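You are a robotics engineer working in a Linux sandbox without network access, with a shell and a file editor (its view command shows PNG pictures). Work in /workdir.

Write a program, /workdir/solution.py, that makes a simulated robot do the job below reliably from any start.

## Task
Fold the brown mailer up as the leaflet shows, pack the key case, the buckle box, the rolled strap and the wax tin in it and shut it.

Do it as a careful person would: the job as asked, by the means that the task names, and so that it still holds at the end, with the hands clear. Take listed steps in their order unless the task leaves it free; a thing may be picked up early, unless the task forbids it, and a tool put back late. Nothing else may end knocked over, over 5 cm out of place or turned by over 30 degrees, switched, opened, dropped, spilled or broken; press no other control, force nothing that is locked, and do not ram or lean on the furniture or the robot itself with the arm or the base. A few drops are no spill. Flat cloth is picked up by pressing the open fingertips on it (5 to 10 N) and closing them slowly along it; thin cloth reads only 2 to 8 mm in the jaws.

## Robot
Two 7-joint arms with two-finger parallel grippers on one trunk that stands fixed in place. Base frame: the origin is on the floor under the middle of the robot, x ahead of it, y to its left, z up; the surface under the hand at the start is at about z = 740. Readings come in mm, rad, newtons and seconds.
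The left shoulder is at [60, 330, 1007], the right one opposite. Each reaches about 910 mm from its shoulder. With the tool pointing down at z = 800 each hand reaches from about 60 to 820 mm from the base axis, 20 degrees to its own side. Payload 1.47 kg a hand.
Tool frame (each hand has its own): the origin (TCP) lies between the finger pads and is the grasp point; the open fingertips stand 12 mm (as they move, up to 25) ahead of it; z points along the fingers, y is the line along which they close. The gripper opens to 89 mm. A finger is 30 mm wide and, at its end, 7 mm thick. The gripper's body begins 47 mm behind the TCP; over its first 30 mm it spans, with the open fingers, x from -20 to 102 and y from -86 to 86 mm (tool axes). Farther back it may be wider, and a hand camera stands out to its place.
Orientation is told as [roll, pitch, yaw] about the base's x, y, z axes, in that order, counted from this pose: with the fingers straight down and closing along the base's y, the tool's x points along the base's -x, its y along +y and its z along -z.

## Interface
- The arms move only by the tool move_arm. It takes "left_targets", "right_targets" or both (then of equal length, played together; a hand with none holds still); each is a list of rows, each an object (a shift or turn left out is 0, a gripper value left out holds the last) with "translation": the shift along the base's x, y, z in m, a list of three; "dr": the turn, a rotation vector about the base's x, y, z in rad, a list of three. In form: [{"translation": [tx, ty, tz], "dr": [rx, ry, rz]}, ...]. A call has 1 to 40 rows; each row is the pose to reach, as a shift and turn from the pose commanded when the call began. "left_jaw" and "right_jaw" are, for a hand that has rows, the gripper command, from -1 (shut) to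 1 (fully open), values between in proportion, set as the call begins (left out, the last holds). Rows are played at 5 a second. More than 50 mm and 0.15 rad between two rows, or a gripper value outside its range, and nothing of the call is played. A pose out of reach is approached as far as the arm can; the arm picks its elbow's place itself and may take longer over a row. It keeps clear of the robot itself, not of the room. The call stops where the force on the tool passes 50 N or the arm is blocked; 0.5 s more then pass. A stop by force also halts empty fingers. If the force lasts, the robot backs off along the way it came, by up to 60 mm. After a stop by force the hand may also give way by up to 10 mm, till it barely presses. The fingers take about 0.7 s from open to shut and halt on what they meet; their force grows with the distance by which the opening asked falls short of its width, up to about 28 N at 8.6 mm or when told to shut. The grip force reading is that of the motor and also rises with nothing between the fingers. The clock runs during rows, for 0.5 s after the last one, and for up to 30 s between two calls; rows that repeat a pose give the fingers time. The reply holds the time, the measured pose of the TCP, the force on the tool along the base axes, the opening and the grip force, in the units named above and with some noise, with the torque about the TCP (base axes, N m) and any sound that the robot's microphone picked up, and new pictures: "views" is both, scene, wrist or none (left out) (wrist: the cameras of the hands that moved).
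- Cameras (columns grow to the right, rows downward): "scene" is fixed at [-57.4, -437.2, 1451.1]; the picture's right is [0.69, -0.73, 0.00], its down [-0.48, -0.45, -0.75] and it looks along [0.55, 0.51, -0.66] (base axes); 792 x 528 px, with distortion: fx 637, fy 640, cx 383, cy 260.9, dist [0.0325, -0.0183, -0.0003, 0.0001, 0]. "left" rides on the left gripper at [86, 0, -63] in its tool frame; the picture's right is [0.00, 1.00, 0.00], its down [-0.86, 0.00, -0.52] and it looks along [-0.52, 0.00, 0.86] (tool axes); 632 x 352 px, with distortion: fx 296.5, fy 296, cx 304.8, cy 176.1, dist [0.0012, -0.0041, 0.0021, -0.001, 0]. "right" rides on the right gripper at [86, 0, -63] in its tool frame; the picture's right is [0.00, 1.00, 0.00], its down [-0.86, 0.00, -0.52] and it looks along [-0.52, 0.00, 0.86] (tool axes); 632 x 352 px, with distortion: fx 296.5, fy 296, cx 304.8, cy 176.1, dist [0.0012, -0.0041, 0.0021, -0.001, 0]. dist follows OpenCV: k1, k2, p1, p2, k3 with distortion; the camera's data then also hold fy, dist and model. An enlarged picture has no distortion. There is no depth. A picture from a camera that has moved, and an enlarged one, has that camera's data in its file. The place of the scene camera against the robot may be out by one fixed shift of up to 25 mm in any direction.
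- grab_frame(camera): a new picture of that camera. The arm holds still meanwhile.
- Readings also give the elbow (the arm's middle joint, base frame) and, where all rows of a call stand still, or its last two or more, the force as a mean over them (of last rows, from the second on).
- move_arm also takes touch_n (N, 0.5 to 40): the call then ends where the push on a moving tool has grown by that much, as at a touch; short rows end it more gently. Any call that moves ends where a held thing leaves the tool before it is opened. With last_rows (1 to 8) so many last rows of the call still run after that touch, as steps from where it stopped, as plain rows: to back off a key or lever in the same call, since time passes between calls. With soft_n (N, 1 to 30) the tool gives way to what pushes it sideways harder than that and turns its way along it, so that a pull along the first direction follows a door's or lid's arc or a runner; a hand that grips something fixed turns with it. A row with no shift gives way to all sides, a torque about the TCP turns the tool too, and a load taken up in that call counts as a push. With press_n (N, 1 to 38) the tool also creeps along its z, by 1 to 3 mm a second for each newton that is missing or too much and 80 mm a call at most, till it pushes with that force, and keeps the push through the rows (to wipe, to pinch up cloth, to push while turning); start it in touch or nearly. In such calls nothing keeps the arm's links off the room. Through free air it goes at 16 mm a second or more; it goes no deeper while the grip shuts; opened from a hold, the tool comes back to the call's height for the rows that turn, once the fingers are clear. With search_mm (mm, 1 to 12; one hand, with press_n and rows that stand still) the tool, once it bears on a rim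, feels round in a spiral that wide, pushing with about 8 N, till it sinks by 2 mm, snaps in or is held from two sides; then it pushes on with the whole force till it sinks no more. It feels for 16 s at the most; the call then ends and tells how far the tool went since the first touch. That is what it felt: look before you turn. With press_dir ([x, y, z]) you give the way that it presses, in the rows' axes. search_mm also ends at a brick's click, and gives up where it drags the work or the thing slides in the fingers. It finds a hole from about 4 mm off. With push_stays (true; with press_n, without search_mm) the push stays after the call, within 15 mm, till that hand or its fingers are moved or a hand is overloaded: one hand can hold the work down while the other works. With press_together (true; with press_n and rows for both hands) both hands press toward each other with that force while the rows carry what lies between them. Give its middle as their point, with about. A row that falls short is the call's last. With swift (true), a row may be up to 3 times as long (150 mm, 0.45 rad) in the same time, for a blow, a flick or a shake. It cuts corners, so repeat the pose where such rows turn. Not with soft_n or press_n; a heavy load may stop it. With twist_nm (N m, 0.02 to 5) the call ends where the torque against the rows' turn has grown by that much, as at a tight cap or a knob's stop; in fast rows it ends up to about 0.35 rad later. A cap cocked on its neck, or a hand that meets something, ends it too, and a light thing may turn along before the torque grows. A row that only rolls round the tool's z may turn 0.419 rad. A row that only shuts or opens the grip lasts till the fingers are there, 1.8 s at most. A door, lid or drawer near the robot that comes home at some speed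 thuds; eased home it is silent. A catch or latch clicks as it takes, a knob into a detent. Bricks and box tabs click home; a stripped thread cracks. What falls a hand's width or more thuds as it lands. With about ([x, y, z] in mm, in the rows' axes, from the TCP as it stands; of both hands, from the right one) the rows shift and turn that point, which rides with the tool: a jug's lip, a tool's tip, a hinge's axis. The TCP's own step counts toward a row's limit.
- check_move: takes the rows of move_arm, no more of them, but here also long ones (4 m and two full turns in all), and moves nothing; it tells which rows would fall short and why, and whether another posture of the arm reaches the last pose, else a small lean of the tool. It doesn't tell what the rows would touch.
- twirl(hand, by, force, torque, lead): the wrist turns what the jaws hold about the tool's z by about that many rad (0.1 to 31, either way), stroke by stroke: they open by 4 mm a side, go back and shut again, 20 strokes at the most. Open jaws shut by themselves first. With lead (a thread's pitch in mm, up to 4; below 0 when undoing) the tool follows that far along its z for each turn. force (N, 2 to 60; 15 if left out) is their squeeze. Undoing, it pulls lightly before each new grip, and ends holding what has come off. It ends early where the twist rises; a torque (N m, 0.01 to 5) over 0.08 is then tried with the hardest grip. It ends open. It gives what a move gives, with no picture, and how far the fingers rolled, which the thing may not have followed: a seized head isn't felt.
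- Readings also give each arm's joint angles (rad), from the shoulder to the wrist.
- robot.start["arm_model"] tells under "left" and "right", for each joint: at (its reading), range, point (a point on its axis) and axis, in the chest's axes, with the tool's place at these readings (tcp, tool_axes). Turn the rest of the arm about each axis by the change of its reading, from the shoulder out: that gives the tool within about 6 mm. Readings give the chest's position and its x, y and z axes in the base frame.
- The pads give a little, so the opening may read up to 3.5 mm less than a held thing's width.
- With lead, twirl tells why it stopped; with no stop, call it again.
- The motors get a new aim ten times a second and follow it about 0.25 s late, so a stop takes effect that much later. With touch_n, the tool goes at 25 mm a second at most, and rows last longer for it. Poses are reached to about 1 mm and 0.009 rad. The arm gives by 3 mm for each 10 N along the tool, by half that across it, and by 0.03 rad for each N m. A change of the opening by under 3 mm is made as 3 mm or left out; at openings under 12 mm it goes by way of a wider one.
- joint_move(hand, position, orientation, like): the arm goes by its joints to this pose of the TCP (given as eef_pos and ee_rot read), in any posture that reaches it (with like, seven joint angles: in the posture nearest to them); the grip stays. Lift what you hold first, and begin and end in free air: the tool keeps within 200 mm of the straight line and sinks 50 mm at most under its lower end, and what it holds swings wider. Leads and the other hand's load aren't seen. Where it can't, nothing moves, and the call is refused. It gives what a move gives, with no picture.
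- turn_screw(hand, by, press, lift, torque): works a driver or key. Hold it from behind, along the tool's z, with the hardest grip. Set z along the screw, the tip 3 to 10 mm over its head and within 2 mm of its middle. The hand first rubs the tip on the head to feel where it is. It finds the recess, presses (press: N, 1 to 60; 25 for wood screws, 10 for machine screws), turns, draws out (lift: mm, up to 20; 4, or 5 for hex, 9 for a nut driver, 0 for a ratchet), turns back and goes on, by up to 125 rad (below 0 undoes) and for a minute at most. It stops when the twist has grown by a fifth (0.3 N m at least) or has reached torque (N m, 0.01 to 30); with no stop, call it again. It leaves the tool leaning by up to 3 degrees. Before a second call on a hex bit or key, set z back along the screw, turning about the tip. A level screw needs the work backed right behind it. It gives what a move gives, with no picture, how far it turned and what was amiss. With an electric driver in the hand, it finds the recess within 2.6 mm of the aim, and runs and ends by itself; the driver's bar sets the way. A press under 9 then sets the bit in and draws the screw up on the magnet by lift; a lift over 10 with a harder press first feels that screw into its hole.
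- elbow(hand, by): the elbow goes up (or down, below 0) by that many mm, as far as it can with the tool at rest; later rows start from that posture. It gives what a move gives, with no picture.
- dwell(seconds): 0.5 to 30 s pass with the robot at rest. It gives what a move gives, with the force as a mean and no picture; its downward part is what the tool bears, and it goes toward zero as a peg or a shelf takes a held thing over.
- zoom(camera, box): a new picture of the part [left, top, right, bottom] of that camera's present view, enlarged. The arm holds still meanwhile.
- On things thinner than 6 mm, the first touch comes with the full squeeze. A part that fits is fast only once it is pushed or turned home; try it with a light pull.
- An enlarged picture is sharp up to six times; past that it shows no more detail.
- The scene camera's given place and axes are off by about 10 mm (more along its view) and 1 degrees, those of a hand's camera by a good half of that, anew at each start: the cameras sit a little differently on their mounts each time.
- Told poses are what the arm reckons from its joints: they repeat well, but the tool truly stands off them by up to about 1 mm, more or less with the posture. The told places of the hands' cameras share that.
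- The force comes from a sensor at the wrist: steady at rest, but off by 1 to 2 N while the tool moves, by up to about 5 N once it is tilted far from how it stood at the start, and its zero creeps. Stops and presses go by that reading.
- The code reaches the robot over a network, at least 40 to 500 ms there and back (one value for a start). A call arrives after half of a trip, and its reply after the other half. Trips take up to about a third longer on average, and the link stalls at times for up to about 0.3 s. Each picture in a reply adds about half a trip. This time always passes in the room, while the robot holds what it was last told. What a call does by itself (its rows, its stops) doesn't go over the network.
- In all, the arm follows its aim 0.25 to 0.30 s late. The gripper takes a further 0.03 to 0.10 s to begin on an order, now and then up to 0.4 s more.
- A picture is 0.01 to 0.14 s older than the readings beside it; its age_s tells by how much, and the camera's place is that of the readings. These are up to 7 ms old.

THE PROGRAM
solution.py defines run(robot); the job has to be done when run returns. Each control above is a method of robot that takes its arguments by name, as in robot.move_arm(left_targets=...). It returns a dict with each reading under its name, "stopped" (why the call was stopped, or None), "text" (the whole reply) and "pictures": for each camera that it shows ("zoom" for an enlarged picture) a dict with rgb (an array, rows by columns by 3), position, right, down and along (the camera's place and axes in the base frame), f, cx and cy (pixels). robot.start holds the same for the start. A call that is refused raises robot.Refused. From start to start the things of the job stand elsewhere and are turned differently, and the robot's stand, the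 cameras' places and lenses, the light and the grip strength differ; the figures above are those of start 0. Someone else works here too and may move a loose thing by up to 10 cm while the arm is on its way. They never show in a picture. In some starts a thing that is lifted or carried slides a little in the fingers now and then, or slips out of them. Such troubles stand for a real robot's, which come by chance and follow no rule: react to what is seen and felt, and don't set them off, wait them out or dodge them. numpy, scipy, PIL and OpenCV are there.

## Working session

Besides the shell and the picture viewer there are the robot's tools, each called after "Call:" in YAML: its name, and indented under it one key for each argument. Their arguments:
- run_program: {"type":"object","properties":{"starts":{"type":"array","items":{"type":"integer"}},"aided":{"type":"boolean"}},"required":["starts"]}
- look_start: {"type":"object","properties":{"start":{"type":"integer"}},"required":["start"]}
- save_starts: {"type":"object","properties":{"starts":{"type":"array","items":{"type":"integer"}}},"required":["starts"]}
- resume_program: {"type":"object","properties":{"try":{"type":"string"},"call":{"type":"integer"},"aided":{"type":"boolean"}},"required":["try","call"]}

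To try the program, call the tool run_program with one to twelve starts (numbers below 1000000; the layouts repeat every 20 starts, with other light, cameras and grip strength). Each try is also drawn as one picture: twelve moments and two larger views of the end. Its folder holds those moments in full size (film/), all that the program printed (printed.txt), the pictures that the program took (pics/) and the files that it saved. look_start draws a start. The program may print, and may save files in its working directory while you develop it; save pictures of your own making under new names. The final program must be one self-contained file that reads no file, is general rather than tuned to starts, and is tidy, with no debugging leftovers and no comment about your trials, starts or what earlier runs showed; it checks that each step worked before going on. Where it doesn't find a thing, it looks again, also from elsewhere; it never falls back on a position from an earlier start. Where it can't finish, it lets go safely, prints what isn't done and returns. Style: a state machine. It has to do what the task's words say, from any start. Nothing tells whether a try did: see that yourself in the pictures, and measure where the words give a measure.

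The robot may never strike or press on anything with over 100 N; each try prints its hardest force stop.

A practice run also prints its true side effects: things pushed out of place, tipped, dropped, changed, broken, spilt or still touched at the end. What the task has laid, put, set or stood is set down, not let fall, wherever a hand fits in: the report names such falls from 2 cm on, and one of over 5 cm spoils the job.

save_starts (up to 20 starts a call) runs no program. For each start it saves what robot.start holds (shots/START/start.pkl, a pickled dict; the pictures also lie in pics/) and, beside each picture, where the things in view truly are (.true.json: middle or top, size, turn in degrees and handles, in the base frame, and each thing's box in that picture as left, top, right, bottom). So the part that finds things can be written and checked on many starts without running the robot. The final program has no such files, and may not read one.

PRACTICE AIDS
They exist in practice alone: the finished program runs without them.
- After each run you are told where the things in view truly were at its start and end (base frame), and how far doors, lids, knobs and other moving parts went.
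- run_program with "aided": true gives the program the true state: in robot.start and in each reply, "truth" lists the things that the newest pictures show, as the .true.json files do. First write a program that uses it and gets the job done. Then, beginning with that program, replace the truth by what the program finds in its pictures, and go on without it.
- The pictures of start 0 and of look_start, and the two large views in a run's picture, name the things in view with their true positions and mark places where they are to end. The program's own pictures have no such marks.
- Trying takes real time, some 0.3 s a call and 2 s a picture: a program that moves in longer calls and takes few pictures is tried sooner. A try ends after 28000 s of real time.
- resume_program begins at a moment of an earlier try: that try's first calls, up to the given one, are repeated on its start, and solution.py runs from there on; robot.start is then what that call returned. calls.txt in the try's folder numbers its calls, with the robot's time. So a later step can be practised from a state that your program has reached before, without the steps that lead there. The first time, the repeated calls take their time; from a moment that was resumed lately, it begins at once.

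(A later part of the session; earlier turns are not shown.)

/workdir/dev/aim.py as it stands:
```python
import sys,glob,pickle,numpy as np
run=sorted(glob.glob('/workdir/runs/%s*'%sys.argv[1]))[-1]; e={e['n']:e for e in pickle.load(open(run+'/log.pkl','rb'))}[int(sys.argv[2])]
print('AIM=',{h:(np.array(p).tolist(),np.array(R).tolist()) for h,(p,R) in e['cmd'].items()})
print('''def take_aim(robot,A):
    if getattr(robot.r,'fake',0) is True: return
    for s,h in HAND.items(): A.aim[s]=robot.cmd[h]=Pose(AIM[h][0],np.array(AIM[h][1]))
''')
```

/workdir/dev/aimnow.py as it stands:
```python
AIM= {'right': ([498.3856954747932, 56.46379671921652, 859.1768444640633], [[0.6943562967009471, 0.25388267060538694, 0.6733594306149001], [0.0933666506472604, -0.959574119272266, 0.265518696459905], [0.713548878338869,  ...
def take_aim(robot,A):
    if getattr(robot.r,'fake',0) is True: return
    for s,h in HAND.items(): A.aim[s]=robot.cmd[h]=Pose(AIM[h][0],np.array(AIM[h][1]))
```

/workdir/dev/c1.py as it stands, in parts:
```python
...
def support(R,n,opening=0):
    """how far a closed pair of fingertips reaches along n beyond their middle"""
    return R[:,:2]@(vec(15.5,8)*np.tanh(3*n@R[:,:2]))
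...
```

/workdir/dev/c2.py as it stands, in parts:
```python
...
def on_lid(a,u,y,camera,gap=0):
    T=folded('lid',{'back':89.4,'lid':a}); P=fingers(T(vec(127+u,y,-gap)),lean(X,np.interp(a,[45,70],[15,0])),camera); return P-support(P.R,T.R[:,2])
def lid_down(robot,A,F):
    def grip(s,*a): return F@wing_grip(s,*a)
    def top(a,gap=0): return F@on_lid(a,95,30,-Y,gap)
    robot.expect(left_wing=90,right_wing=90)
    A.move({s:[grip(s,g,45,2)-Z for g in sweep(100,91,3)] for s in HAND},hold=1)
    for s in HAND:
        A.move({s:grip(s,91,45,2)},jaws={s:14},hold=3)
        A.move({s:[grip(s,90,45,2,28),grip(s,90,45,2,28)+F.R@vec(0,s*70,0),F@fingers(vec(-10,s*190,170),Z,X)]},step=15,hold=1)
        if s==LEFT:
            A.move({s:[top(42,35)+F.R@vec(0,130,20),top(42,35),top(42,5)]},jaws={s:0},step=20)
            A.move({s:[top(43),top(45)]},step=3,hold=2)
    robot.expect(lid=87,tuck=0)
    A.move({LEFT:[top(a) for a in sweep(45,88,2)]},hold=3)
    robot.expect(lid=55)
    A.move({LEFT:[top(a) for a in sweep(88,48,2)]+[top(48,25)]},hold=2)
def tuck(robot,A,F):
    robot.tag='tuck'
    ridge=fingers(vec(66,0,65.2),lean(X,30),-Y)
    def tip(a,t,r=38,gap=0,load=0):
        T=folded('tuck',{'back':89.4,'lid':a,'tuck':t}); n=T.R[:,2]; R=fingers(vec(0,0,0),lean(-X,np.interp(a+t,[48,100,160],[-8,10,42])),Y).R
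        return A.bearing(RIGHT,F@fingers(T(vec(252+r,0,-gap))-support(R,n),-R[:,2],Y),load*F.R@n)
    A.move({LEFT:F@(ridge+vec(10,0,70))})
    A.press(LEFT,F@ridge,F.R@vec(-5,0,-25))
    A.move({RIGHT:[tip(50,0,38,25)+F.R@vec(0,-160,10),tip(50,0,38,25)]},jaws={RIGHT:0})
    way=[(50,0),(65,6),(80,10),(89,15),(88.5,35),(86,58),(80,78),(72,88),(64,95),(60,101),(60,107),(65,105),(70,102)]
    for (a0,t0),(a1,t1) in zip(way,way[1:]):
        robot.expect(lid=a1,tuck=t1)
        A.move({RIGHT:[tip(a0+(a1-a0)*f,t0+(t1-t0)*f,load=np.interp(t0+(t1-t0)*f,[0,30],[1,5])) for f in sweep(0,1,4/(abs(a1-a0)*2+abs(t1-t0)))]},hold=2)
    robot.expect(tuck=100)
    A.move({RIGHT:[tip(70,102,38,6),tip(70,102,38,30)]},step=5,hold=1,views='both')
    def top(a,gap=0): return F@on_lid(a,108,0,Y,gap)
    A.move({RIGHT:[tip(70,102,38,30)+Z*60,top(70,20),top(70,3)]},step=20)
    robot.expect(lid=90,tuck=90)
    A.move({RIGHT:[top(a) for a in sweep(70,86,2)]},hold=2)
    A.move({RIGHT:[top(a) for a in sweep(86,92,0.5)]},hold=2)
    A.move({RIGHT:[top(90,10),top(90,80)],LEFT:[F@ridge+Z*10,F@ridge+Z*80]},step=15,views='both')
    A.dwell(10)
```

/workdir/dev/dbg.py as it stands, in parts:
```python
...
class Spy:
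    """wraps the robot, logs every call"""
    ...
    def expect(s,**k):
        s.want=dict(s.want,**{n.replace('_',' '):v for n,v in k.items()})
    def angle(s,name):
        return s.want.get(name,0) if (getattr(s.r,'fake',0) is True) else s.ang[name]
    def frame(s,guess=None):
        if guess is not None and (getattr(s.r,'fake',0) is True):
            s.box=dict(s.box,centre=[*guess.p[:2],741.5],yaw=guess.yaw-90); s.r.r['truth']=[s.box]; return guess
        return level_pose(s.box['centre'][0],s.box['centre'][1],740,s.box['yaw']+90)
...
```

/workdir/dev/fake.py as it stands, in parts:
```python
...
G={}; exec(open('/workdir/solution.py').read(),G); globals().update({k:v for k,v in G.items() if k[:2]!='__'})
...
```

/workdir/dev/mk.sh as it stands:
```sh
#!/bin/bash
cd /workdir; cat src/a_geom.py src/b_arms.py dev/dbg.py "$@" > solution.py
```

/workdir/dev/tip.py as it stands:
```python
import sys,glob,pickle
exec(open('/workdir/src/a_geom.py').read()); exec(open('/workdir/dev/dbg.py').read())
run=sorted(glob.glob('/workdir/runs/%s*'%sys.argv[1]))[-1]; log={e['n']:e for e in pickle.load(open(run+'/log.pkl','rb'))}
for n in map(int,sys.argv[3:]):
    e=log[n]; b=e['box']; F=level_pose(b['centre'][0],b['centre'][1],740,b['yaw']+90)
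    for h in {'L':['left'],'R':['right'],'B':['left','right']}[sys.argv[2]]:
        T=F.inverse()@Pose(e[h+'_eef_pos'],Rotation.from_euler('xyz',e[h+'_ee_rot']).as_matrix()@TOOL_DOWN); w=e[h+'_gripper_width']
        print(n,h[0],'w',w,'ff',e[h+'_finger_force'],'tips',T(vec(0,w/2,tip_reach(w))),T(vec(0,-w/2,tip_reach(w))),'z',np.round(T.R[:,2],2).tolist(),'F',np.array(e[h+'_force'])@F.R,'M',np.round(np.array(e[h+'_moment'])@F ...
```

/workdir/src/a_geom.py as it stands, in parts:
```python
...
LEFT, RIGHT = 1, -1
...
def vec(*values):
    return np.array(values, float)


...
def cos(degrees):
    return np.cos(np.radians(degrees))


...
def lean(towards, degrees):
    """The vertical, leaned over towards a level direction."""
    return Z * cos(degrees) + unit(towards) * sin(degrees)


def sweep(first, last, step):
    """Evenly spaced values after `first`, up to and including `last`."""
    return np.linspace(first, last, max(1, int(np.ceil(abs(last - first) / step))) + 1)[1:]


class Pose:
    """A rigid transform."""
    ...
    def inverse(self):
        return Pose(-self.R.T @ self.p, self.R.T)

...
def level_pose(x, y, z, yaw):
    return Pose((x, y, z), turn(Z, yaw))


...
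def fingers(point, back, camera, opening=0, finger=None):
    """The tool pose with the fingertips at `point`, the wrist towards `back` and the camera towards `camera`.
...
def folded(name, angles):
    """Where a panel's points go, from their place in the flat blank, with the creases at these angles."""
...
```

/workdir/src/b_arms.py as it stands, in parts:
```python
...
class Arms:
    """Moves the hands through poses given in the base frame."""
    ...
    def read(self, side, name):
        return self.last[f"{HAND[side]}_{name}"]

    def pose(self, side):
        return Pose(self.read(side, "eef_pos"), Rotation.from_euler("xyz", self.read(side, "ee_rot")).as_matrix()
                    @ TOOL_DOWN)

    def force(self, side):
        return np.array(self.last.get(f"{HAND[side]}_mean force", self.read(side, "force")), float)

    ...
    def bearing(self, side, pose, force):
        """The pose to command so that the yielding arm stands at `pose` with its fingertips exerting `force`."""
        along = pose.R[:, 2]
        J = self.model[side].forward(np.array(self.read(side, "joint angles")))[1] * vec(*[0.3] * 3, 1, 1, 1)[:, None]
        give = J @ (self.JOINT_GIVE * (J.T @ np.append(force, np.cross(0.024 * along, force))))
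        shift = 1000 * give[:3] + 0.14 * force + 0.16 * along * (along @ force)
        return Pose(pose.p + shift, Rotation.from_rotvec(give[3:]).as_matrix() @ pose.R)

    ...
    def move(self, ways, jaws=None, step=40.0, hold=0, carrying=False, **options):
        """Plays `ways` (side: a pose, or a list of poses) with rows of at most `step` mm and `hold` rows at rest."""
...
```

Call:
resume_program:
  try: "048_start11"
  call: 264
  aided: true

```text
start 11: the program crashed; ended at 696 s after 15 calls; force stops 1, the hardest at 50 N; side effects: none; picture: runs/049_start11/film.png
truly, at the start (base frame, mm): brown mailer middle [425.0, 232.0, 741.0], turned -107.0 degrees; key case middle [456.0, -230.0, 758.0], turned 82.0 degrees; brown mailer inside top [428.0, 231.0, 743.0], turned -107.0 degrees; buckle box middle [547.0, -245.0, 759.0], turned 82.0 degrees; rolled strap middle [560.0, -149.0, 759.0], turned 82.0 degrees; wax tin middle [470.0, -130.0, 758.0], turned 82.0 degrees; spares board middle [513.0, -195.0, 744.0], turned 82.0 degrees; brown mailer back wall middle [516.0, 203.0, 741.0], turned to -0.0 degrees (shut 90.0, open 0.0); brown mailer right outer wall middle [384.0, 103.0, 741.0], turned to 0.0 degrees (shut 90.0, open 0.0); brown mailer front wall middle [334.0, 261.0, 741.0], turned to 0.0 degrees (shut 90.0, open 0.0); brown mailer right back ear middle [476.0, 81.0, 741.0], turned to 0.0 degrees (shut 90.0, open 0.0); brown mailer right front ear middle [296.0, 138.0, 741.0], turned to -0.0 degrees (shut 90.0, open 0.0); brown mailer right wall top middle [374.0, 70.0, 741.0], turned to 0.0 degrees (shut 90.0, open 0.0); brown mailer left outer wall middle [465.0, 361.0, 741.0], turned to 0.0 degrees (shut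 90.0, open 0.0); brown mailer right inner wall middle [363.0, 37.0, 741.0], turned to 0.0 degrees (shut 90.0, open 0.0); brown mailer left back ear middle [553.0, 326.0, 741.0], turned to 0.0 degrees (shut 90.0, open 0.0)
truly, at the end (base frame, mm): brown mailer middle [474.0, 142.0, 741.0], turned -66.0 degrees; buckle box middle [425.0, 196.0, 753.0], turned -158.0 degrees; brown mailer back wall middle [532.0, 168.0, 773.0], turned to 91.2 degrees (shut 90.0, open 0.0); brown mailer lid middle [481.0, 145.0, 833.0], turned to 61.6 degrees (shut 90.0, open 0.0); brown mailer tuck flap middle [407.0, 113.0, 874.0], turned to -0.0 degrees (shut 90.0, open 0.0); brown mailer left lid wing middle [432.0, 225.0, 813.0], turned to 88.3 degrees (shut 90.0, open 0.0); brown mailer left wall top middle [434.0, 234.0, 805.0], turned to 87.1 degrees (shut 90.0, open 0.0); brown mailer right lid wing middle [507.0, 56.0, 813.0], turned to 88.3 degrees (shut 90.0, open 0.0); brown mailer left inner wall middle [435.0, 231.0, 774.0], turned to 92.3 degrees (shut 90.0, open 0.0); brown mailer right wall top middle [515.0, 51.0, 805.0], turned to 88.5 degrees (shut 90.0, open 0.0); brown mailer left outer wall middle [432.0, 237.0, 773.0], turned to 89.6 degrees (shut 90.0, open 0.0); brown mailer right outer wall middle [516.0, 48.0, 773.0], turned to 89.6 degrees (shut 90.0, open 0.0); brown mailer front wall middle [416.0, 117.0, 773.0], turned to 90.0 degrees (shut 90.0, open 0.0); spares board middle [513.0, -195.0, 744.0], turned 82.0 degrees
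truly, parts that move: brown mailer back wall turns from 90 (shut) to 0 (open) degrees: -0 at the start, -0 to 91.2 on the way, 91.2 at the end; brown mailer right outer wall turns from 90 (shut) to 0 (open) degrees: 0 at the start, 0 to 89.6 on the way, 89.6 at the end; brown mailer front wall turns from 90 (shut) to 0 (open) degrees: 0 at the start, 0 to 90 on the way, 90 at the end; brown mailer right back ear turns from 90 (shut) to 0 (open) degrees: 0 at the start, 0 to 89.6 on the way, 89.6 at the end; brown mailer right front ear turns from 90 (shut) to 0 (open) degrees: -0 at the start, -0 to 89.6 on the way, 89.6 at the end; brown mailer right wall top turns from 90 (shut) to 0 (open) degrees: 0 at the start, 0 to 88.6 on the way, 88.5 at the end; brown mailer left outer wall turns from 90 (shut) to 0 (open) degrees: 0 at the start, 0 to 89.6 on the way, 89.6 at the end; brown mailer right inner wall turns from 90 (shut) to 0 (open) degrees: 0 at the start, 0 to 90.8 on the way, 90.8 at the end
0 t656  L[-1 -1 2]w3 R[-0 0 0]w3 (503,151,-0) 22/0 LW=100 RW=100 LT=87 RT=88 LI=92 RI=91 LO=90 RO=90 lid=42 front=90
1 t657  L[-1 -1 0]w3 R[-0 -0 -0]w3 (503,151,0) 22/0 LW=90 RW=91
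2 t659  L[-1 -0 -1]w14 R[-0 -0 0]w3 (503,151,0) 22/0 LW=88
3 t662  L[-1 -0 -1]w14 R[-0 -0 0]w3 (503,151,0) 22/0 back=91
5 t669  L[0 -1 1]w0 R[-1 0 -0]w3 (503,151,-0) 22/0 
6 t670  L[-0 -1 1]w0 R[-0 -0 -0]w14 (503,151,-0) 22/0 RW=88
7 t674  L[-1 -1 0]w0 R[-0 -0 -0]w14 (499,150,-0) 23/0 lid=40
8 t680  L[0 -1 2]w0 R[-0 -0 -0]w14 (485,147,-0) 24/0 LW=89 RW=89 lid=84
9 t685  L[-1 -0 -1]w0 R[-0 -0 -0]w14 (485,147,-0) 24/0 lid=67
12 t689 tuck L[3 0 14]w0 R[-0 0 0]w14 (485,147,-0) 24/0 
13 t691 tuck L[-1 -1 -1]w0 R[-0 -0 0]w14 (474,142,-0) 24/0 lid=62 STOP stopped in row 3 (left hand): the force on the tool passed its limit at 50 N (the readings are from after the 
14 t695 tuck L[-1 -0 -1]w0 R[-0 -0 -0]w0 (474,142,-0) 24/0  right hand SHORT: row 18 (row 18: the arm would meet the other arm; short by 16.0 mm and 0.0 rad)
15 t696 tuck L[-1 -0 -1]w0 R[-0 -0 -0]w0 (474,142,-0) 24/0  right hand SHORT: row 1 (row 1: the arm would meet the other arm; short by 33.0 mm and 0.017 rad)
Traceback (most recent call last):
  File "solution.py", line 674, in run
    if robot.angle('lid')>35: tuck(robot,A,robot.frame())
                              ~~~~^^^^^^^^^^^^^^^^^^^^^^^
  File "solution.py", line 656, in tuck
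    A.move({RIGHT:[tip(a0+(a1-a0)*f,t0+(t1-t0)*f,load=np.interp(t0+(t1-t0)*f,[0,30],[1,5])) for f in sweep(0,1,4/(abs(a1-a0)*2+abs(t1-t0)))]},hold=2)
    ~~~~~~^^^^^^^^^^^^^^^^^^^^^^^^^^^^^^^^^^^^^^^^^^^^^^^^^^^^^^^^^^^^^^^^^^^^^^^^^^^^^^^^^^^^^^^^^^^^^^^^^^^^^^^^^^^^^^^^^^^^^^^^^^^^^^^^^^^^^^^^^^^
  File "solution.py", line 276, in move
    self.play({side: way[first:first + self.ROWS] for side, way in rows.items()}, jaws or {}, options)
    ~~~~~~~~~^^^^^^^^^^^^^^^^^^^^^^^^^^^^^^^^^^^^^^^^^^^^^^^^^^^^^^^^^^^^^^^^^^^^^^^^^^^^^^^^^^^^^^^^^
  File "solution.py", line 299, in play
    self.last = self.robot.move_arm(**call)
                ~~~~~~~~~~~~~~~~~~~^^^^^^^^
  File "solution.py", line 354, in g
    if s.short>=2: raise RuntimeError('short twice')
                   ^^^^^^^^^^^^^^^^^^^^^^^^^^^^^^^^^
RuntimeError: short twice
```

```bash
cd /workdir; python3 dev/tip.py 049 L 5 7 8 9 11 12 13; python3 - <<'EOF'
import pickle
exec(open('/workdir/src/a_geom.py').read())
np.set_printoptions(precision=1,suppress=True)
L={e['n']:e for e in pickle.load(open('runs/049_start11/log.pkl','rb'))}
F=level_pose(485,147,740,24)
for n in (11,12):
    p,R=L[n]['cmd']['left']; print(n,(F.inverse()@Pose(p,R))(vec(0,0,24.6)),L[n]['left_joint angles'])
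print(L[13]['text'][:600])
EOF
```

```text
5 l w 0.0 ff 19.7 tips [  3.6  30.6 132.7] [  3.6  30.6 132.7] z [-0.26, 0.0, -0.97] F [ 0.3 -1.   1.1] M [0.03, -0.15, 0.0]
7 l w 0.0 ff 20.2 tips [  7.9  30.1 132.5] [  7.9  30.1 132.5] z [-0.26, 0.01, -0.97] F [-0.5 -0.5  0.2] M [0.03, -0.14, -0.02]
8 l w 0.0 ff 20.5 tips [-12.6  28.1  72.1] [-12.6  28.1  72.1] z [-0.0, -0.0, -1.0] F [ 0.3 -1.   1.9] M [0.01, -0.25, 0.0]
9 l w 0.0 ff 20.5 tips [ 35.5  26.7 147.5] [ 35.5  26.7 147.5] z [-0.23, 0.01, -0.97] F [-1.3 -0.3 -0.9] M [0.03, -0.18, -0.02]
11 l w 0.0 ff 20.5 tips [66.4  0.6 68.9] [66.4  0.6 68.9] z [-0.5, 0.0, -0.86] F [-1.1 -0.6 -0.9] M [0.07, -0.1, -0.05]
12 l w 0.0 ff 19.8 tips [64.6  1.1 63.4] [64.6  1.1 63.4] z [-0.5, -0.0, -0.86] F [ 2.9  0.1 14.2] M [0.01, 0.09, -0.02]
13 l w 0.0 ff 0.1 tips [70.8  3.4 52.6] [70.8  3.4 52.6] z [-0.52, 0.01, -0.86] F [-0.8 -0.5 -0.8] M [0.06, -0.05, -0.04]
11 [66.  -0.  68.2] [0.555, 0.745, -0.536, 1.468, 0.579, 1.545, -1.276]
12 [59.   1.6 52.8] [0.555, 0.745, -0.531, 1.485, 0.585, 1.527, -1.281]
t: 690.6
left_eef_pos: [549.0, 178.9, 813.6]
left_ee_rot: [0.545, -0.01, 1.99]
left_force: [-0.5, -0.8, -0.8]
left_moment: [0.08, -0.02, -0.04]
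left_gripper_width: 0.0
left_finger_force: 0.1
left_joint angles: [0.553, 0.757, -0.522, 1.497, 0.585, 1.52, -1.279]
left_elbow: [272.9, 229.0, 1187.9]
right_eef_pos: [562.1, -29.8, 935.1]
right_ee_rot: [0.002, -0.002, -2.756]
right_force: [-0.2, -0.3, 0.0]
right_moment: [0.04, -0.02, 0.01]
right_gripper_width: 13.9
right_finger_force: 0.1
right_joint angles: [0.66, 0.417, -0.148, 1.587, 0.065, 1.145, 0.112]
right_elbow: [195.9, -234.0, 1254.0]
left jo
```

```bash
cd /workdir; python3 - <<'EOF'
s=open('dev/c2.py').read()
a=s.index("    robot.expect(lid=87,tuck=0)"); b=s.index("    robot.expect(tuck=100)")
s=s[:a]+'''    robot.expect(lid=56,tuck=0)
    def down(a): return F@on_lid(a,np.interp(a,[45,57],[95,78]),30,-Y)
    A.move({LEFT:[down(a) for a in sweep(45,57,1)]},hold=3)
    robot.expect(lid=48)
    A.move({LEFT:[down(57)+F.R@vec(1,0,1)*d for d in (3,6,9,12,30)]},hold=2)
def tuck(robot,A,F):
    robot.tag='tuck'
    stop=fingers(vec(65.5+15.5+1,20,48),lean(Y,38),X)
    def tip(a,t,r=38,gap=0,load=0):
        T=folded('tuck',{'back':90,'lid':a,'tuck':t}); n=T.R[:,2]; R=fingers(vec(0,0,0),lean(-X,np.interp(a+t,[48,100,160],[-8,10,42])),-Y).R
        return A.bearing(RIGHT,F@fingers(T(vec(252+r,0,-gap))-support(R,n),-R[:,2],-Y),load*F.R@n)
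    A.move({LEFT:[F@(stop+vec(12,30,70)),F@(stop+vec(12,0,0)),F@stop]},step=20)
    A.move({RIGHT:[tip(42,0,48,25)+F.R@vec(0,-160,10),tip(42,0,48,25),tip(42,0,48,2)]},jaws={RIGHT:0})
    way=[(42,0,48),(55,15,48),(56,35,48),(56,55,47),(56,75,44),(56,92,40),(57,106,37),(64,105,37),(70,102,37)]
    for p,q in zip(way,way[1:]):
        robot.expect(lid=q[0],tuck=q[1]); p,q=vec(*p),vec(*q)
        A.move({RIGHT:[tip(*(p+(q-p)*f),load=(p+(q-p)*f)[1]*0.04) for f in sweep(0,1,4/(abs(q-p)@[2,1,0]))]},hold=2)
'''+s[b:]
s=s.replace("on_lid(a,108,0,Y,gap)","on_lid(a,108,0,-Y,gap)").replace("LEFT:[F@ridge+Z*10,F@ridge+Z*80]","LEFT:[F@(stop+X*10),F@(stop+vec(10,60,80))]")
open('dev/c2.py','w').write(s)
EOF
python3 dev/aim.py 049 7 > dev/aimnow.py; cat dev/aimnow.py | head -1 | cut -c1-200
cat > dev/t12.py <<'EOF'
def run(robot):
    robot=Spy(robot); A=Arms(robot); F=level_pose(500,150,740,22)
    robot.expect(lid=56,tuck=0)
    def down(a): return F@on_lid(a,np.interp(a,[45,57],[95,78]),30,-Y)
    A.move({LEFT:[down(a) for a in sweep(45,57,1)]},hold=3)
    robot.expect(lid=48)
    A.move({LEFT:[down(57)+F.R@vec(1,0,1)*d for d in (3,6,9,12,30)]},hold=2,views='both')
    if robot.angle('lid')>35: tuck(robot,A,robot.frame())
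EOF
dev/mk.sh dev/c1.py dev/c2.py dev/t12.py; LIM=5 Q=LR python3 dev/fake.py 11 049 7
```

```text
AIM= {'left': ([500.5015916796794, 182.5586984735787, 895.2986604107314], [[0.3746065934159118, -0.8955908308443071, -0.23997283987345033], [-0.9271838545667871, -0.3618421832785978, -0.09695532079701
0 t674  L[-1 -1 0]w0 R[-0 -0 -0]w14 (499,150,-0) 23/0 LW=87 RW=87 LT=87 RT=88 LI=92 RI=91 LO=90 RO=90 lid=40 front=90 back=91
left min [0.6, 0.1, -0.8, 2.0, 0.2, 0.8, -1.1] max [0.9, 0.4, -0.6, 2.3, 1.4, 1.2, -0.4]
right min [0.7, 0.3, -1.3, 0.9, -0.7, -0.2, 0.2] max [2.2, 0.8, -0.2, 2.4, 0.3, 1.6, 3.0]
t 730
1  L.rib/lid 2@3
5 tuck R.rib/tuck 4@11
6 tuck R.rib/tuck 5@6
8 tuck R.rib/tuck 3@5
9 tuck R.rib/tuck 2@5
10 tuck R.rib/tuck 1@4
11 tuck R.rib/tuck 2@5
13 tuck R.rib/tuck 4@1
l 0  start [0.8, 0.3, -0.6, 1.9, 0.3, 1.2, -1.1]
l 3 tuck move_ [0.6, 0.4, -0.6, 2.2, 1.4, 0.8, -0.6]
l 17 tuck move_ [0.6, 0.1, -0.8, 2.3, 1.0, 0.9, -0.4]
r 0  start [0.7, 0.4, -0.1, 1.6, 0.1, 1.1, 0.1]
r 4 tuck move_ [1.0, 0.7, -0.3, 1.1, 0.2, 1.5, 1.9]
r 5 tuck move_ [1.1, 0.4, -0.3, 1.6, 0.2, 1.1, 2.0]
r 7 tuck move_ [1.3, 0.3, -0.4, 2.0, -0.1, 0.6, 2.2]
r 9 tuck move_ [1.7, 0.4, -0.8, 2.2, -0.6, 0.1, 2.7]
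r 14 tuck move_ [1.1, 0.6, -0.4, 1.5, 0.2, 1.1, 1.9]
```

```bash
cd /workdir; sed -i "s/\[48,100,160\],\[-8,10,42\])),-Y).R/[48,100,160],[-8,8,35])),Y).R/; s/-support(R,n),-R\[:,2\],-Y),load/-support(R,n),-R[:,2],Y),load/; s/on_lid(a,108,0,-Y,gap)/on_lid(a,108,0,Y,gap)/" dev/c2.py; dev/mk.sh dev/c1.py dev/c2.py dev/t12.py; LIM=5 Q=R python3 dev/fake.py 11 049 7
```

```text
0 t674  L[-1 -1 0]w0 R[-0 -0 -0]w14 (499,150,-0) 23/0 LW=87 RW=87 LT=87 RT=88 LI=92 RI=91 LO=90 RO=90 lid=40 front=90 back=91
left min [0.6, 0.1, -0.8, 2.0, 0.2, 0.8, -1.1] max [0.9, 0.4, -0.6, 2.3, 1.4, 1.2, -0.4]
right min [0.5, 0.2, -0.3, 0.9, -1.2, 0.2, -1.4] max [1.2, 0.8, 0.2, 2.3, 0.1, 1.6, 0.1]
t 730
1  L.rib/lid 2@3
5 tuck R.rib/tuck 4@11
6 tuck R.rib/tuck 5@6
8 tuck R.rib/tuck 3@5
9 tuck R.rib/tuck 1@5
10 tuck R.rib/tuck 0@4
13 tuck R.rib/tuck 3@1
r 0  start [0.7, 0.4, -0.1, 1.6, 0.1, 1.1, 0.1]
r 4 tuck move_ [0.7, 0.7, 0.2, 1.1, -0.0, 1.5, -1.1]
r 5 tuck move_ [0.7, 0.4, 0.2, 1.6, -0.1, 1.1, -1.0]
r 7 tuck move_ [0.8, 0.3, 0.1, 2.0, -0.2, 0.7, -0.9]
r 9 tuck move_ [1.0, 0.3, -0.1, 2.1, -0.7, 0.3, -0.4]
r 11 tuck move_ [1.1, 0.4, -0.3, 2.1, -1.1, 0.2, -0.1]
r 14 tuck move_ [0.8, 0.6, 0.0, 1.5, -0.0, 1.1, -1.1]
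```

Call:
resume_program:
  try: "049_start11"
  call: 271
  aided: true

```text
start 11: the program ran to its end; ended at 680 s after 2 calls; force stops 0; side effects: none; picture: runs/050_start11/film.png
truly, at the start (base frame, mm): brown mailer middle [425.0, 232.0, 741.0], turned -107.0 degrees; key case middle [456.0, -230.0, 758.0], turned 82.0 degrees; brown mailer inside top [428.0, 231.0, 743.0], turned -107.0 degrees; buckle box middle [547.0, -245.0, 759.0], turned 82.0 degrees; rolled strap middle [560.0, -149.0, 759.0], turned 82.0 degrees; wax tin middle [470.0, -130.0, 758.0], turned 82.0 degrees; spares board middle [513.0, -195.0, 744.0], turned 82.0 degrees; brown mailer back wall middle [516.0, 203.0, 741.0], turned to -0.0 degrees (shut 90.0, open 0.0); brown mailer right outer wall middle [384.0, 103.0, 741.0], turned to 0.0 degrees (shut 90.0, open 0.0); brown mailer front wall middle [334.0, 261.0, 741.0], turned to 0.0 degrees (shut 90.0, open 0.0); brown mailer right back ear middle [476.0, 81.0, 741.0], turned to 0.0 degrees (shut 90.0, open 0.0); brown mailer right front ear middle [296.0, 138.0, 741.0], turned to -0.0 degrees (shut 90.0, open 0.0); brown mailer right wall top middle [374.0, 70.0, 741.0], turned to 0.0 degrees (shut 90.0, open 0.0); brown mailer left outer wall middle [465.0, 361.0, 741.0], turned to 0.0 degrees (shut 90.0, open 0.0); brown mailer right inner wall middle [363.0, 37.0, 741.0], turned to 0.0 degrees (shut 90.0, open 0.0); brown mailer left back ear middle [553.0, 326.0, 741.0], turned to 0.0 degrees (shut 90.0, open 0.0)
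truly, at the end (base frame, mm): brown mailer middle [498.0, 149.0, 741.0], turned -67.0 degrees; key case middle [533.0, 100.0, 752.0], turned -157.0 degrees; buckle box middle [449.0, 200.0, 753.0], turned -158.0 degrees; brown mailer lid middle [530.0, 163.0, 860.0], turned to 25.6 degrees (shut 90.0, open 0.0); brown mailer tuck flap middle [492.0, 147.0, 941.0], turned to -0.0 degrees (shut 90.0, open 0.0); brown mailer left lid wing middle [473.0, 243.0, 851.0], turned to 81.1 degrees (shut 90.0, open 0.0); brown mailer left wall top middle [459.0, 242.0, 805.0], turned to 87.1 degrees (shut 90.0, open 0.0); brown mailer right lid wing middle [547.0, 66.0, 851.0], turned to 80.1 degrees (shut 90.0, open 0.0); brown mailer back wall middle [556.0, 174.0, 773.0], turned to 91.2 degrees (shut 90.0, open 0.0); brown mailer left outer wall middle [458.0, 245.0, 773.0], turned to 89.6 degrees (shut 90.0, open 0.0); brown mailer right wall top middle [537.0, 57.0, 805.0], turned to 88.5 degrees (shut 90.0, open 0.0); brown mailer front wall middle [439.0, 125.0, 773.0], turned to 90.0 degrees (shut 90.0, open 0.0); brown mailer right outer wall middle [538.0, 54.0, 773.0], turned to 89.6 degrees (shut 90.0, open 0.0); spares board middle [513.0, -195.0, 744.0], turned 82.0 degrees
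truly, parts that move: brown mailer back wall turns from 90 (shut) to 0 (open) degrees: -0 at the start, -0 to 91.2 on the way, 91.2 at the end; brown mailer right outer wall turns from 90 (shut) to 0 (open) degrees: 0 at the start, 0 to 89.6 on the way, 89.6 at the end; brown mailer front wall turns from 90 (shut) to 0 (open) degrees: 0 at the start, 0 to 90 on the way, 90 at the end; brown mailer right back ear turns from 90 (shut) to 0 (open) degrees: 0 at the start, 0 to 0 on the way, 0 at the end; brown mailer right front ear turns from 90 (shut) to 0 (open) degrees: -0 at the start, -0 to -0 on the way, -0 at the end; brown mailer right wall top turns from 90 (shut) to 0 (open) degrees: 0 at the start, 0 to 88.5 on the way, 88.5 at the end; brown mailer left outer wall turns from 90 (shut) to 0 (open) degrees: 0 at the start, 0 to 89.6 on the way, 89.6 at the end; brown mailer right inner wall turns from 90 (shut) to 0 (open) degrees: 0 at the start, 0 to 90.8 on the way, 90.8 at the end
0 t674  L[-1 -1 0]w0 R[-0 -0 -0]w14 (499,150,-0) 23/0 lid=40 LW=87 LT=87 back=91 RW=87 LI=92 LO=90 front=90 RT=88 RI=91
1 t678  L[-1 -0 3]w0 R[-0 -0 -0]w14 (499,150,-0) 23/0 lid=52
2 t680  L[-1 -0 -1]w0 R[-0 -0 -0]w14 (498,149,-0) 23/0 lid=26 LW=81 RW=80 RO=90
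```

```bash
cd /workdir; python3 - <<'EOF'
s=open('dev/c2.py').read()
s=s.replace("tip(42,0,48,25)+F.R@vec(0,-160,10),tip(42,0,48,25),tip(42,0,48,2)","tip(55,0,48,25)+F.R@vec(0,-160,10),tip(55,0,48,25),tip(55,0,48,2)")
s=s.replace("way=[(42,0,48),(55,15,48),(56,35,48),(56,55,47),(56,75,44),(56,92,40),(57,106,37),(64,105,37),(70,102,37)]","way=[(55,0,48),(82,25,46),(83,50,45),(80,70,44),(73,84,42),(64,95,40),(58,101,38),(58,108,38),(64,106,38),(70,102,38)]")
open('dev/c2.py','w').write(s)
EOF
cat > dev/t12.py <<'EOF'
def run(robot):
    robot=Spy(robot); A=Arms(robot); tuck(robot,A,robot.frame())
EOF
dev/mk.sh dev/c1.py dev/c2.py dev/t12.py; LIM=5 python3 dev/fake.py 11 049 9
```

```text
0 t685  L[-1 -0 -1]w0 R[-0 -0 -0]w14 (485,147,-0) 24/0 LW=88 RW=88 LT=87 RT=88 LI=92 RI=91 LO=90 RO=90 lid=67 front=90 back=91
left min [0.7, 0.1, -0.8, 1.9, 0.4, 0.8, -1.1] max [0.8, 0.4, -0.7, 2.3, 1.4, 1.2, -0.4]
right min [0.5, 0.1, -0.4, 1.4, -1.2, 0.2, -1.4] max [1.3, 0.6, 0.2, 2.3, 0.1, 1.3, 0.1]
t 740
4 tuck R.rib/tuck 3@7
7 tuck R.rib/tuck 2@8
9 tuck R.rib/tuck 0@2
12 tuck R.rib/tuck 4@1
```

Call:
resume_program:
  try: "049_start11"
  call: 273
  aided: true

```text
start 11: the program ran to its end; ended at 739 s after 17 calls; force stops 0; side effects: none; picture: runs/051_start11/film.png
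truly, at the start (base frame, mm): brown mailer middle [425.0, 232.0, 741.0], turned -107.0 degrees; key case middle [456.0, -230.0, 758.0], turned 82.0 degrees; brown mailer inside top [428.0, 231.0, 743.0], turned -107.0 degrees; buckle box middle [547.0, -245.0, 759.0], turned 82.0 degrees; rolled strap middle [560.0, -149.0, 759.0], turned 82.0 degrees; wax tin middle [470.0, -130.0, 758.0], turned 82.0 degrees; spares board middle [513.0, -195.0, 744.0], turned 82.0 degrees; brown mailer back wall middle [516.0, 203.0, 741.0], turned to -0.0 degrees (shut 90.0, open 0.0); brown mailer right outer wall middle [384.0, 103.0, 741.0], turned to 0.0 degrees (shut 90.0, open 0.0); brown mailer front wall middle [334.0, 261.0, 741.0], turned to 0.0 degrees (shut 90.0, open 0.0); brown mailer right back ear middle [476.0, 81.0, 741.0], turned to 0.0 degrees (shut 90.0, open 0.0); brown mailer right front ear middle [296.0, 138.0, 741.0], turned to -0.0 degrees (shut 90.0, open 0.0); brown mailer right wall top middle [374.0, 70.0, 741.0], turned to 0.0 degrees (shut 90.0, open 0.0); brown mailer left outer wall middle [465.0, 361.0, 741.0], turned to 0.0 degrees (shut 90.0, open 0.0); brown mailer right inner wall middle [363.0, 37.0, 741.0], turned to 0.0 degrees (shut 90.0, open 0.0); brown mailer left back ear middle [553.0, 326.0, 741.0], turned to 0.0 degrees (shut 90.0, open 0.0)
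truly, at the end (base frame, mm): brown mailer middle [486.0, 147.0, 741.0], turned -65.0 degrees; brown mailer tuck flap middle [412.0, 113.0, 851.0], turned to 14.2 degrees (shut 90.0, open 0.0); brown mailer lid middle [490.0, 149.0, 826.0], turned to 68.2 degrees (shut 90.0, open 0.0); brown mailer left wall top middle [445.0, 238.0, 805.0], turned to 87.0 degrees (shut 90.0, open 0.0); brown mailer left lid wing middle [443.0, 229.0, 805.0], turned to 88.5 degrees (shut 90.0, open 0.0); brown mailer left back ear middle [476.0, 252.0, 771.0], turned to 89.6 degrees (shut 90.0, open 0.0); brown mailer front wall middle [429.0, 120.0, 773.0], turned to 90.7 degrees (shut 90.0, open 0.0); brown mailer left inner wall middle [446.0, 234.0, 774.0], turned to 92.3 degrees (shut 90.0, open 0.0); brown mailer left outer wall middle [443.0, 241.0, 773.0], turned to 89.6 degrees (shut 90.0, open 0.0); brown mailer back wall middle [544.0, 173.0, 773.0], turned to 91.2 degrees (shut 90.0, open 0.0); brown mailer right wall top middle [528.0, 56.0, 805.0], turned to 88.5 degrees (shut 90.0, open 0.0); brown mailer right outer wall middle [530.0, 53.0, 773.0], turned to 89.6 degrees (shut 90.0, open 0.0); spares board middle [513.0, -195.0, 744.0], turned 82.0 degrees
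truly, parts that move: brown mailer back wall turns from 90 (shut) to 0 (open) degrees: -0 at the start, -0 to 91.2 on the way, 91.2 at the end; brown mailer right outer wall turns from 90 (shut) to 0 (open) degrees: 0 at the start, 0 to 89.6 on the way, 89.6 at the end; brown mailer front wall turns from 90 (shut) to 0 (open) degrees: 0 at the start, 0 to 91.2 on the way, 90.7 at the end; brown mailer right back ear turns from 90 (shut) to 0 (open) degrees: 0 at the start, 0 to 0 on the way, 0 at the end; brown mailer right front ear turns from 90 (shut) to 0 (open) degrees: -0 at the start, -0 to -0 on the way, -0 at the end; brown mailer right wall top turns from 90 (shut) to 0 (open) degrees: 0 at the start, 0 to 88.5 on the way, 88.5 at the end; brown mailer left outer wall turns from 90 (shut) to 0 (open) degrees: 0 at the start, 0 to 89.6 on the way, 89.6 at the end; brown mailer right inner wall turns from 90 (shut) to 0 (open) degrees: 0 at the start, 0 to 90.8 on the way, 90.8 at the end
0 t685  L[-1 -0 -1]w0 R[-0 -0 -0]w14 (485,147,-0) 24/0 lid=67 LW=88 LT=87 back=91 RT=88 LO=90 RW=88 front=90 RO=90 RI=91
3 t699 tuck L[-1 -1 -1]w0 R[0 -0 1]w0 (485,147,0) 24/0 lid=87 tuck=3
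4 t701 tuck L[-1 -1 -1]w0 R[-3 -1 6]w0 (487,148,0) 24/0 tuck=26
5 t704 tuck L[4 0 -1]w0 R[-7 -1 4]w0 (490,150,0) 25/1 tuck=36
6 t706 tuck L[3 0 -1]w0 R[-3 -0 2]w0 (490,149,0) 25/1 tuck=25
7 t709 tuck L[-1 -0 -1]w0 R[-1 -0 0]w0 (487,147,-0) 25/0 lid=83 tuck=16
8 t711 tuck L[-1 -1 -1]w0 R[-0 -0 0]w0 (487,147,-0) 25/0 lid=78
10 t714 tuck L[-1 -1 -1]w0 R[-0 -0 1]w0 (487,147,-0) 25/0 lid=84
11 t716 tuck L[-1 -0 -1]w0 R[-0 -1 4]w0 (487,147,-0) 25/0 lid=88
12 t718 tuck L[-1 -1 -1]w0 R[-0 -0 0]w0 (487,147,-0) 25/0 lid=84 LI=92
13 t720 tuck L[-1 -1 -1]w0 R[-0 0 0]w0 (487,147,-0) 25/0 lid=68
14 t723 tuck L[-1 -1 -1]w0 R[0 0 1]w0 (486,147,-0) 25/0 lid=84
15 t726 tuck L[-1 -1 -1]w0 R[0 -0 6]w0 (486,147,-0) 25/0 lid=88
16 t729 tuck L[-1 -1 -1]w0 R[-0 -0 -0]w0 (486,147,-0) 25/0 lid=68 LBE=90
```

```bash
cd /workdir; python3 dev/tip.py 051 R 3 4 5 6 7; python3 dev/view.py run=051 views=side s=3 at='(-70,0,75)' 3 4 5 6 7 8 | grep -v "^   [Lg]" | cut -c1-250
```

```text
3 r w 0.0 ff 20.9 tips [-106.8    0.4   69.5] [-106.8    0.4   69.5] z [0.19, -0.0, -0.98] F [ 0.2 -0.5  1.1] M [0.05, -0.08, 0.02]
4 r w 0.0 ff 19.1 tips [-101.7    0.8   50.3] [-101.7    0.8   50.3] z [0.39, 0.0, -0.92] F [-2.9 -0.4  6. ] M [-0.0, -0.08, 0.01]
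5 r w 0.0 ff 19.1 tips [-97.2   1.5  45.3] [-97.2   1.5  45.3] z [0.5, -0.0, -0.87] F [-6.9 -1.1  3.6] M [0.04, 0.01, 0.04]
6 r w 0.0 ff 20.9 tips [-85.9   1.2  58.4] [-85.9   1.2  58.4] z [0.54, -0.01, -0.84] F [-3.4 -0.3  1.6] M [0.05, -0.04, 0.03]
7 r w 0.0 ff 20.4 tips [-70.2   1.1  78.1] [-70.2   1.1  78.1] z [0.57, -0.01, -0.82] F [-0.4 -0.3  0.3] M [0.02, -0.05, 0.0]
3 tuck {'lid': 86.9, 'left wing': 88.9, 'tuck': 3.1, 'left top': 87.1, 'back': 91.2, 'right top': 88.5, 'left outer': 89.6, 'right wing': 88.9, 'front': 90.0, 'right outer': 89.6, 'right inner': 90.8}
   R tip [-106.8    0.4   69.5] [(-0.6, 'plate-1', 'tuck'), (0.4, 'plate1', 'tuck')]
4 tuck {'lid': 87.5, 'left wing': 88.9, 'tuck': 25.8, 'left top': 87.1, 'back': 91.2, 'right top': 88.5, 'left outer': 89.6, 'right wing': 88.9, 'front': 90.9, 'right outer': 89.6, 'right inner': 90.8}
   R tip [-101.7    0.8   50.3] [(-0.9, 'plate1', 'tuck'), (-0.6, 'plate-1', 'tuck')]
5 tuck {'lid': 87.3, 'left wing': 88.9, 'tuck': 35.5, 'left top': 87.1, 'back': 91.2, 'right top': 88.5, 'left outer': 89.6, 'right wing': 88.9, 'front': 91.2, 'right outer': 89.6, 'right inner': 90.8}
   R tip [-97.2   1.5  45.3] [(-1.0, 'plate1', 'tuck'), (-0.5, 'plate-1', 'tuck')]
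6 tuck {'lid': 87.6, 'left wing': 88.9, 'tuck': 25.0, 'left top': 87.1, 'back': 91.2, 'right top': 88.5, 'left outer': 89.6, 'right wing': 88.9, 'front': 91.1, 'right outer': 89.6, 'right inner': 90.8}
   R tip [-85.9   1.2  58.4] [(-1.1, 'plate-1', 'tuck'), (0.1, 'plate1', 'tuck')]
7 tuck {'lid': 83.2, 'left wing': 88.9, 'tuck': 15.9, 'left top': 87.0, 'back': 91.2, 'right top': 88.5, 'left outer': 89.6, 'right wing': 88.9, 'front': 91.0, 'right outer': 89.6, 'right inner': 90.8}
   R tip [-70.2   1.1  78.1] [(-0.6, 'plate-1', 'tuck'), (1.4, 'plate1', 'tuck'), (3.4, 'rib-1', 'tuck')]
8 tuck {'lid': 78.1, 'left wing': 88.7, 'tuck': 15.6, 'left top': 87.0, 'back': 91.2, 'right top': 88.5, 'left outer': 89.6, 'right wing': 88.7, 'front': 90.9, 'right outer': 89.6, 'right inner': 90.8}
   R tip [-63.    1.   90.8] [(-1.4, 'plate-1', 'tuck'), (2.1, 'plate1', 'tuck'), (2.5, 'plate-1', 'lid'), (2.5, 'plate1', 'lid'), (2.7, 'rib-1', 'tuck')]
```

View /workdir/pics/v.png

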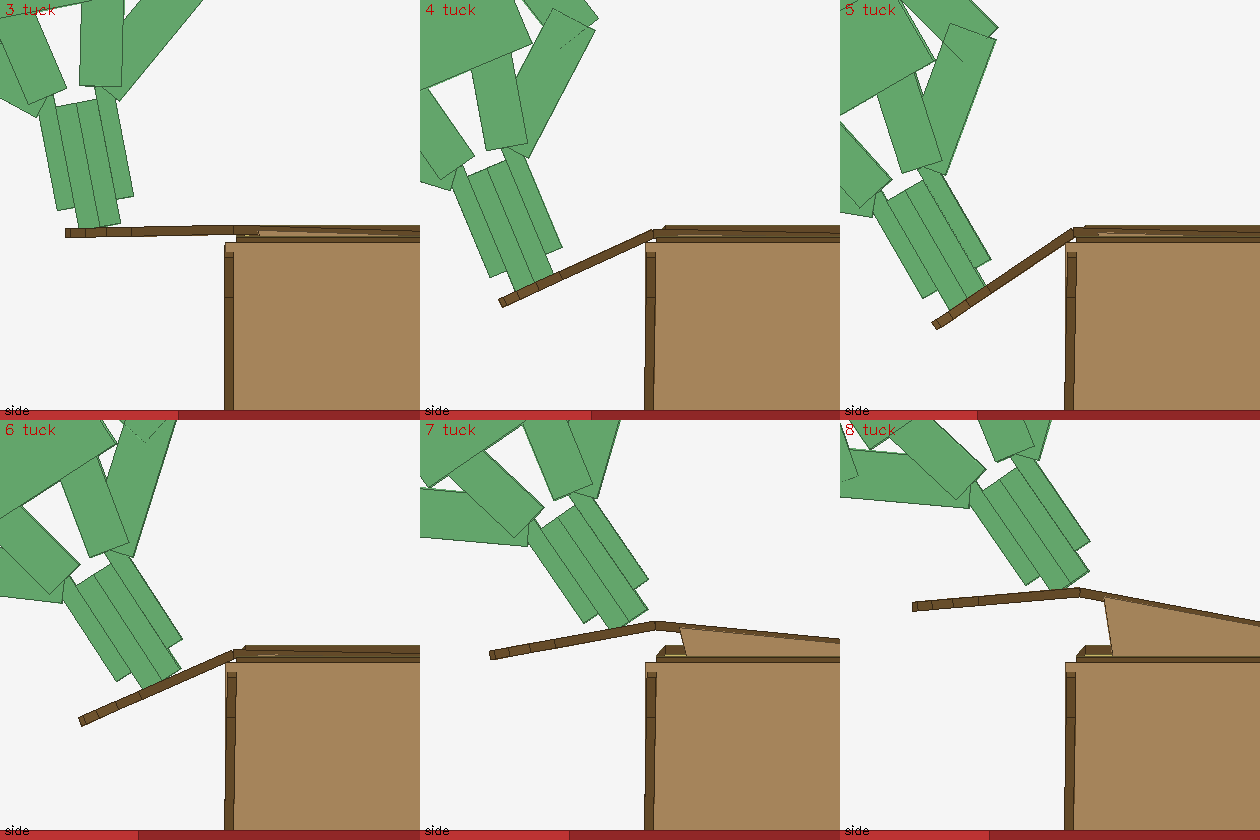

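```bash
cd /workdir; python3 - <<'EOF'
s=open('dev/c2.py').read()
a=s.index("    A.move({LEFT:[F@(stop+vec(12,30,70))"); b=s.index("    robot.expect(tuck=100)")
s=s[:a]+'''    A.move({LEFT:[F@(stop+vec(12,30,70)),F@(stop+vec(12,0,0)),F@stop]},step=20)
    def follow(way):
        for p,q in zip(way,way[1:]):
            robot.expect(lid=q[0],tuck=q[1]); p,q=vec(*p),vec(*q); W=[p+(q-p)*f for f in sweep(0,1,3/(abs(q-p)@[2,1,0,0]))]
            A.move({RIGHT:[tip(a,t,r,0,n) for a,t,r,n in W],LEFT:[A.bearing(LEFT,F@stop,-F.R@X*max(0,-n*cos(a+t)-1)) for a,t,r,n in W]},hold=2)
            T=folded('tuck',{'back':90,'lid':robot.angle('lid'),'tuck':robot.angle('tuck')}); G=robot.frame()
            print('   want',q,'r %.0f'%((G@T).inverse()(A.pose(RIGHT)(vec(0,0,24.6)))[0]-252),'N,f',-A.force(RIGHT)@(G@T).R[:,[2,0]])
    A.move({RIGHT:[tip(55,0,48,25)+F.R@vec(0,-160,10),tip(55,0,48,25),tip(55,0,48,2)]},jaws={RIGHT:0})
    follow([(55,0,48,0),(87,3,48,1.5),(87,36,48,7),(86.3,50,47,8),(84.5,65,44,9),(82,75,41,9)])
    A.move({RIGHT:[tip(84,t,44) for t in (60,45,30)]+[tip(a,20,46,8) for a in (80,70,60)],LEFT:F@stop},step=8,hold=5)
    follow([(60,20,48,0),(70,38,48,0.5),(75,55,46,4),(75,70,43,6),(70,85,41,7),(62,98,39,7),(58,108,38,7),(64,106,38,7),(70,102,38,6)])
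'''+s[b:]
s=s.replace("vec(65.5+15.5+1,20,48)","vec(65.5+15.5-2,20,48)")
open('dev/c2.py','w').write(s)
EOF
dev/mk.sh dev/c1.py dev/c2.py dev/t12.py; LIM=3 python3 dev/fake.py 11 049 9 | grep -v want
```

```text
0 t685  L[-1 -0 -1]w0 R[-0 -0 -0]w14 (485,147,-0) 24/0 LW=88 RW=88 LT=87 RT=88 LI=92 RI=91 LO=90 RO=90 lid=67 front=90 back=91
left min [0.7, 0.1, -0.8, 1.9, 0.4, 0.8, -1.1] max [0.8, 0.4, -0.7, 2.4, 1.4, 1.2, -0.4]
right min [0.5, 0.1, -0.5, 1.4, -1.2, 0.1, -1.4] max [1.4, 0.6, 0.2, 2.3, 0.1, 1.3, 0.1]
t 760
11 tuck R.rib/tuck 3@5
13 tuck R.rib/tuck 2@10
14 tuck R.rib/tuck -0@6
15 tuck R.rib/tuck 1@6
```

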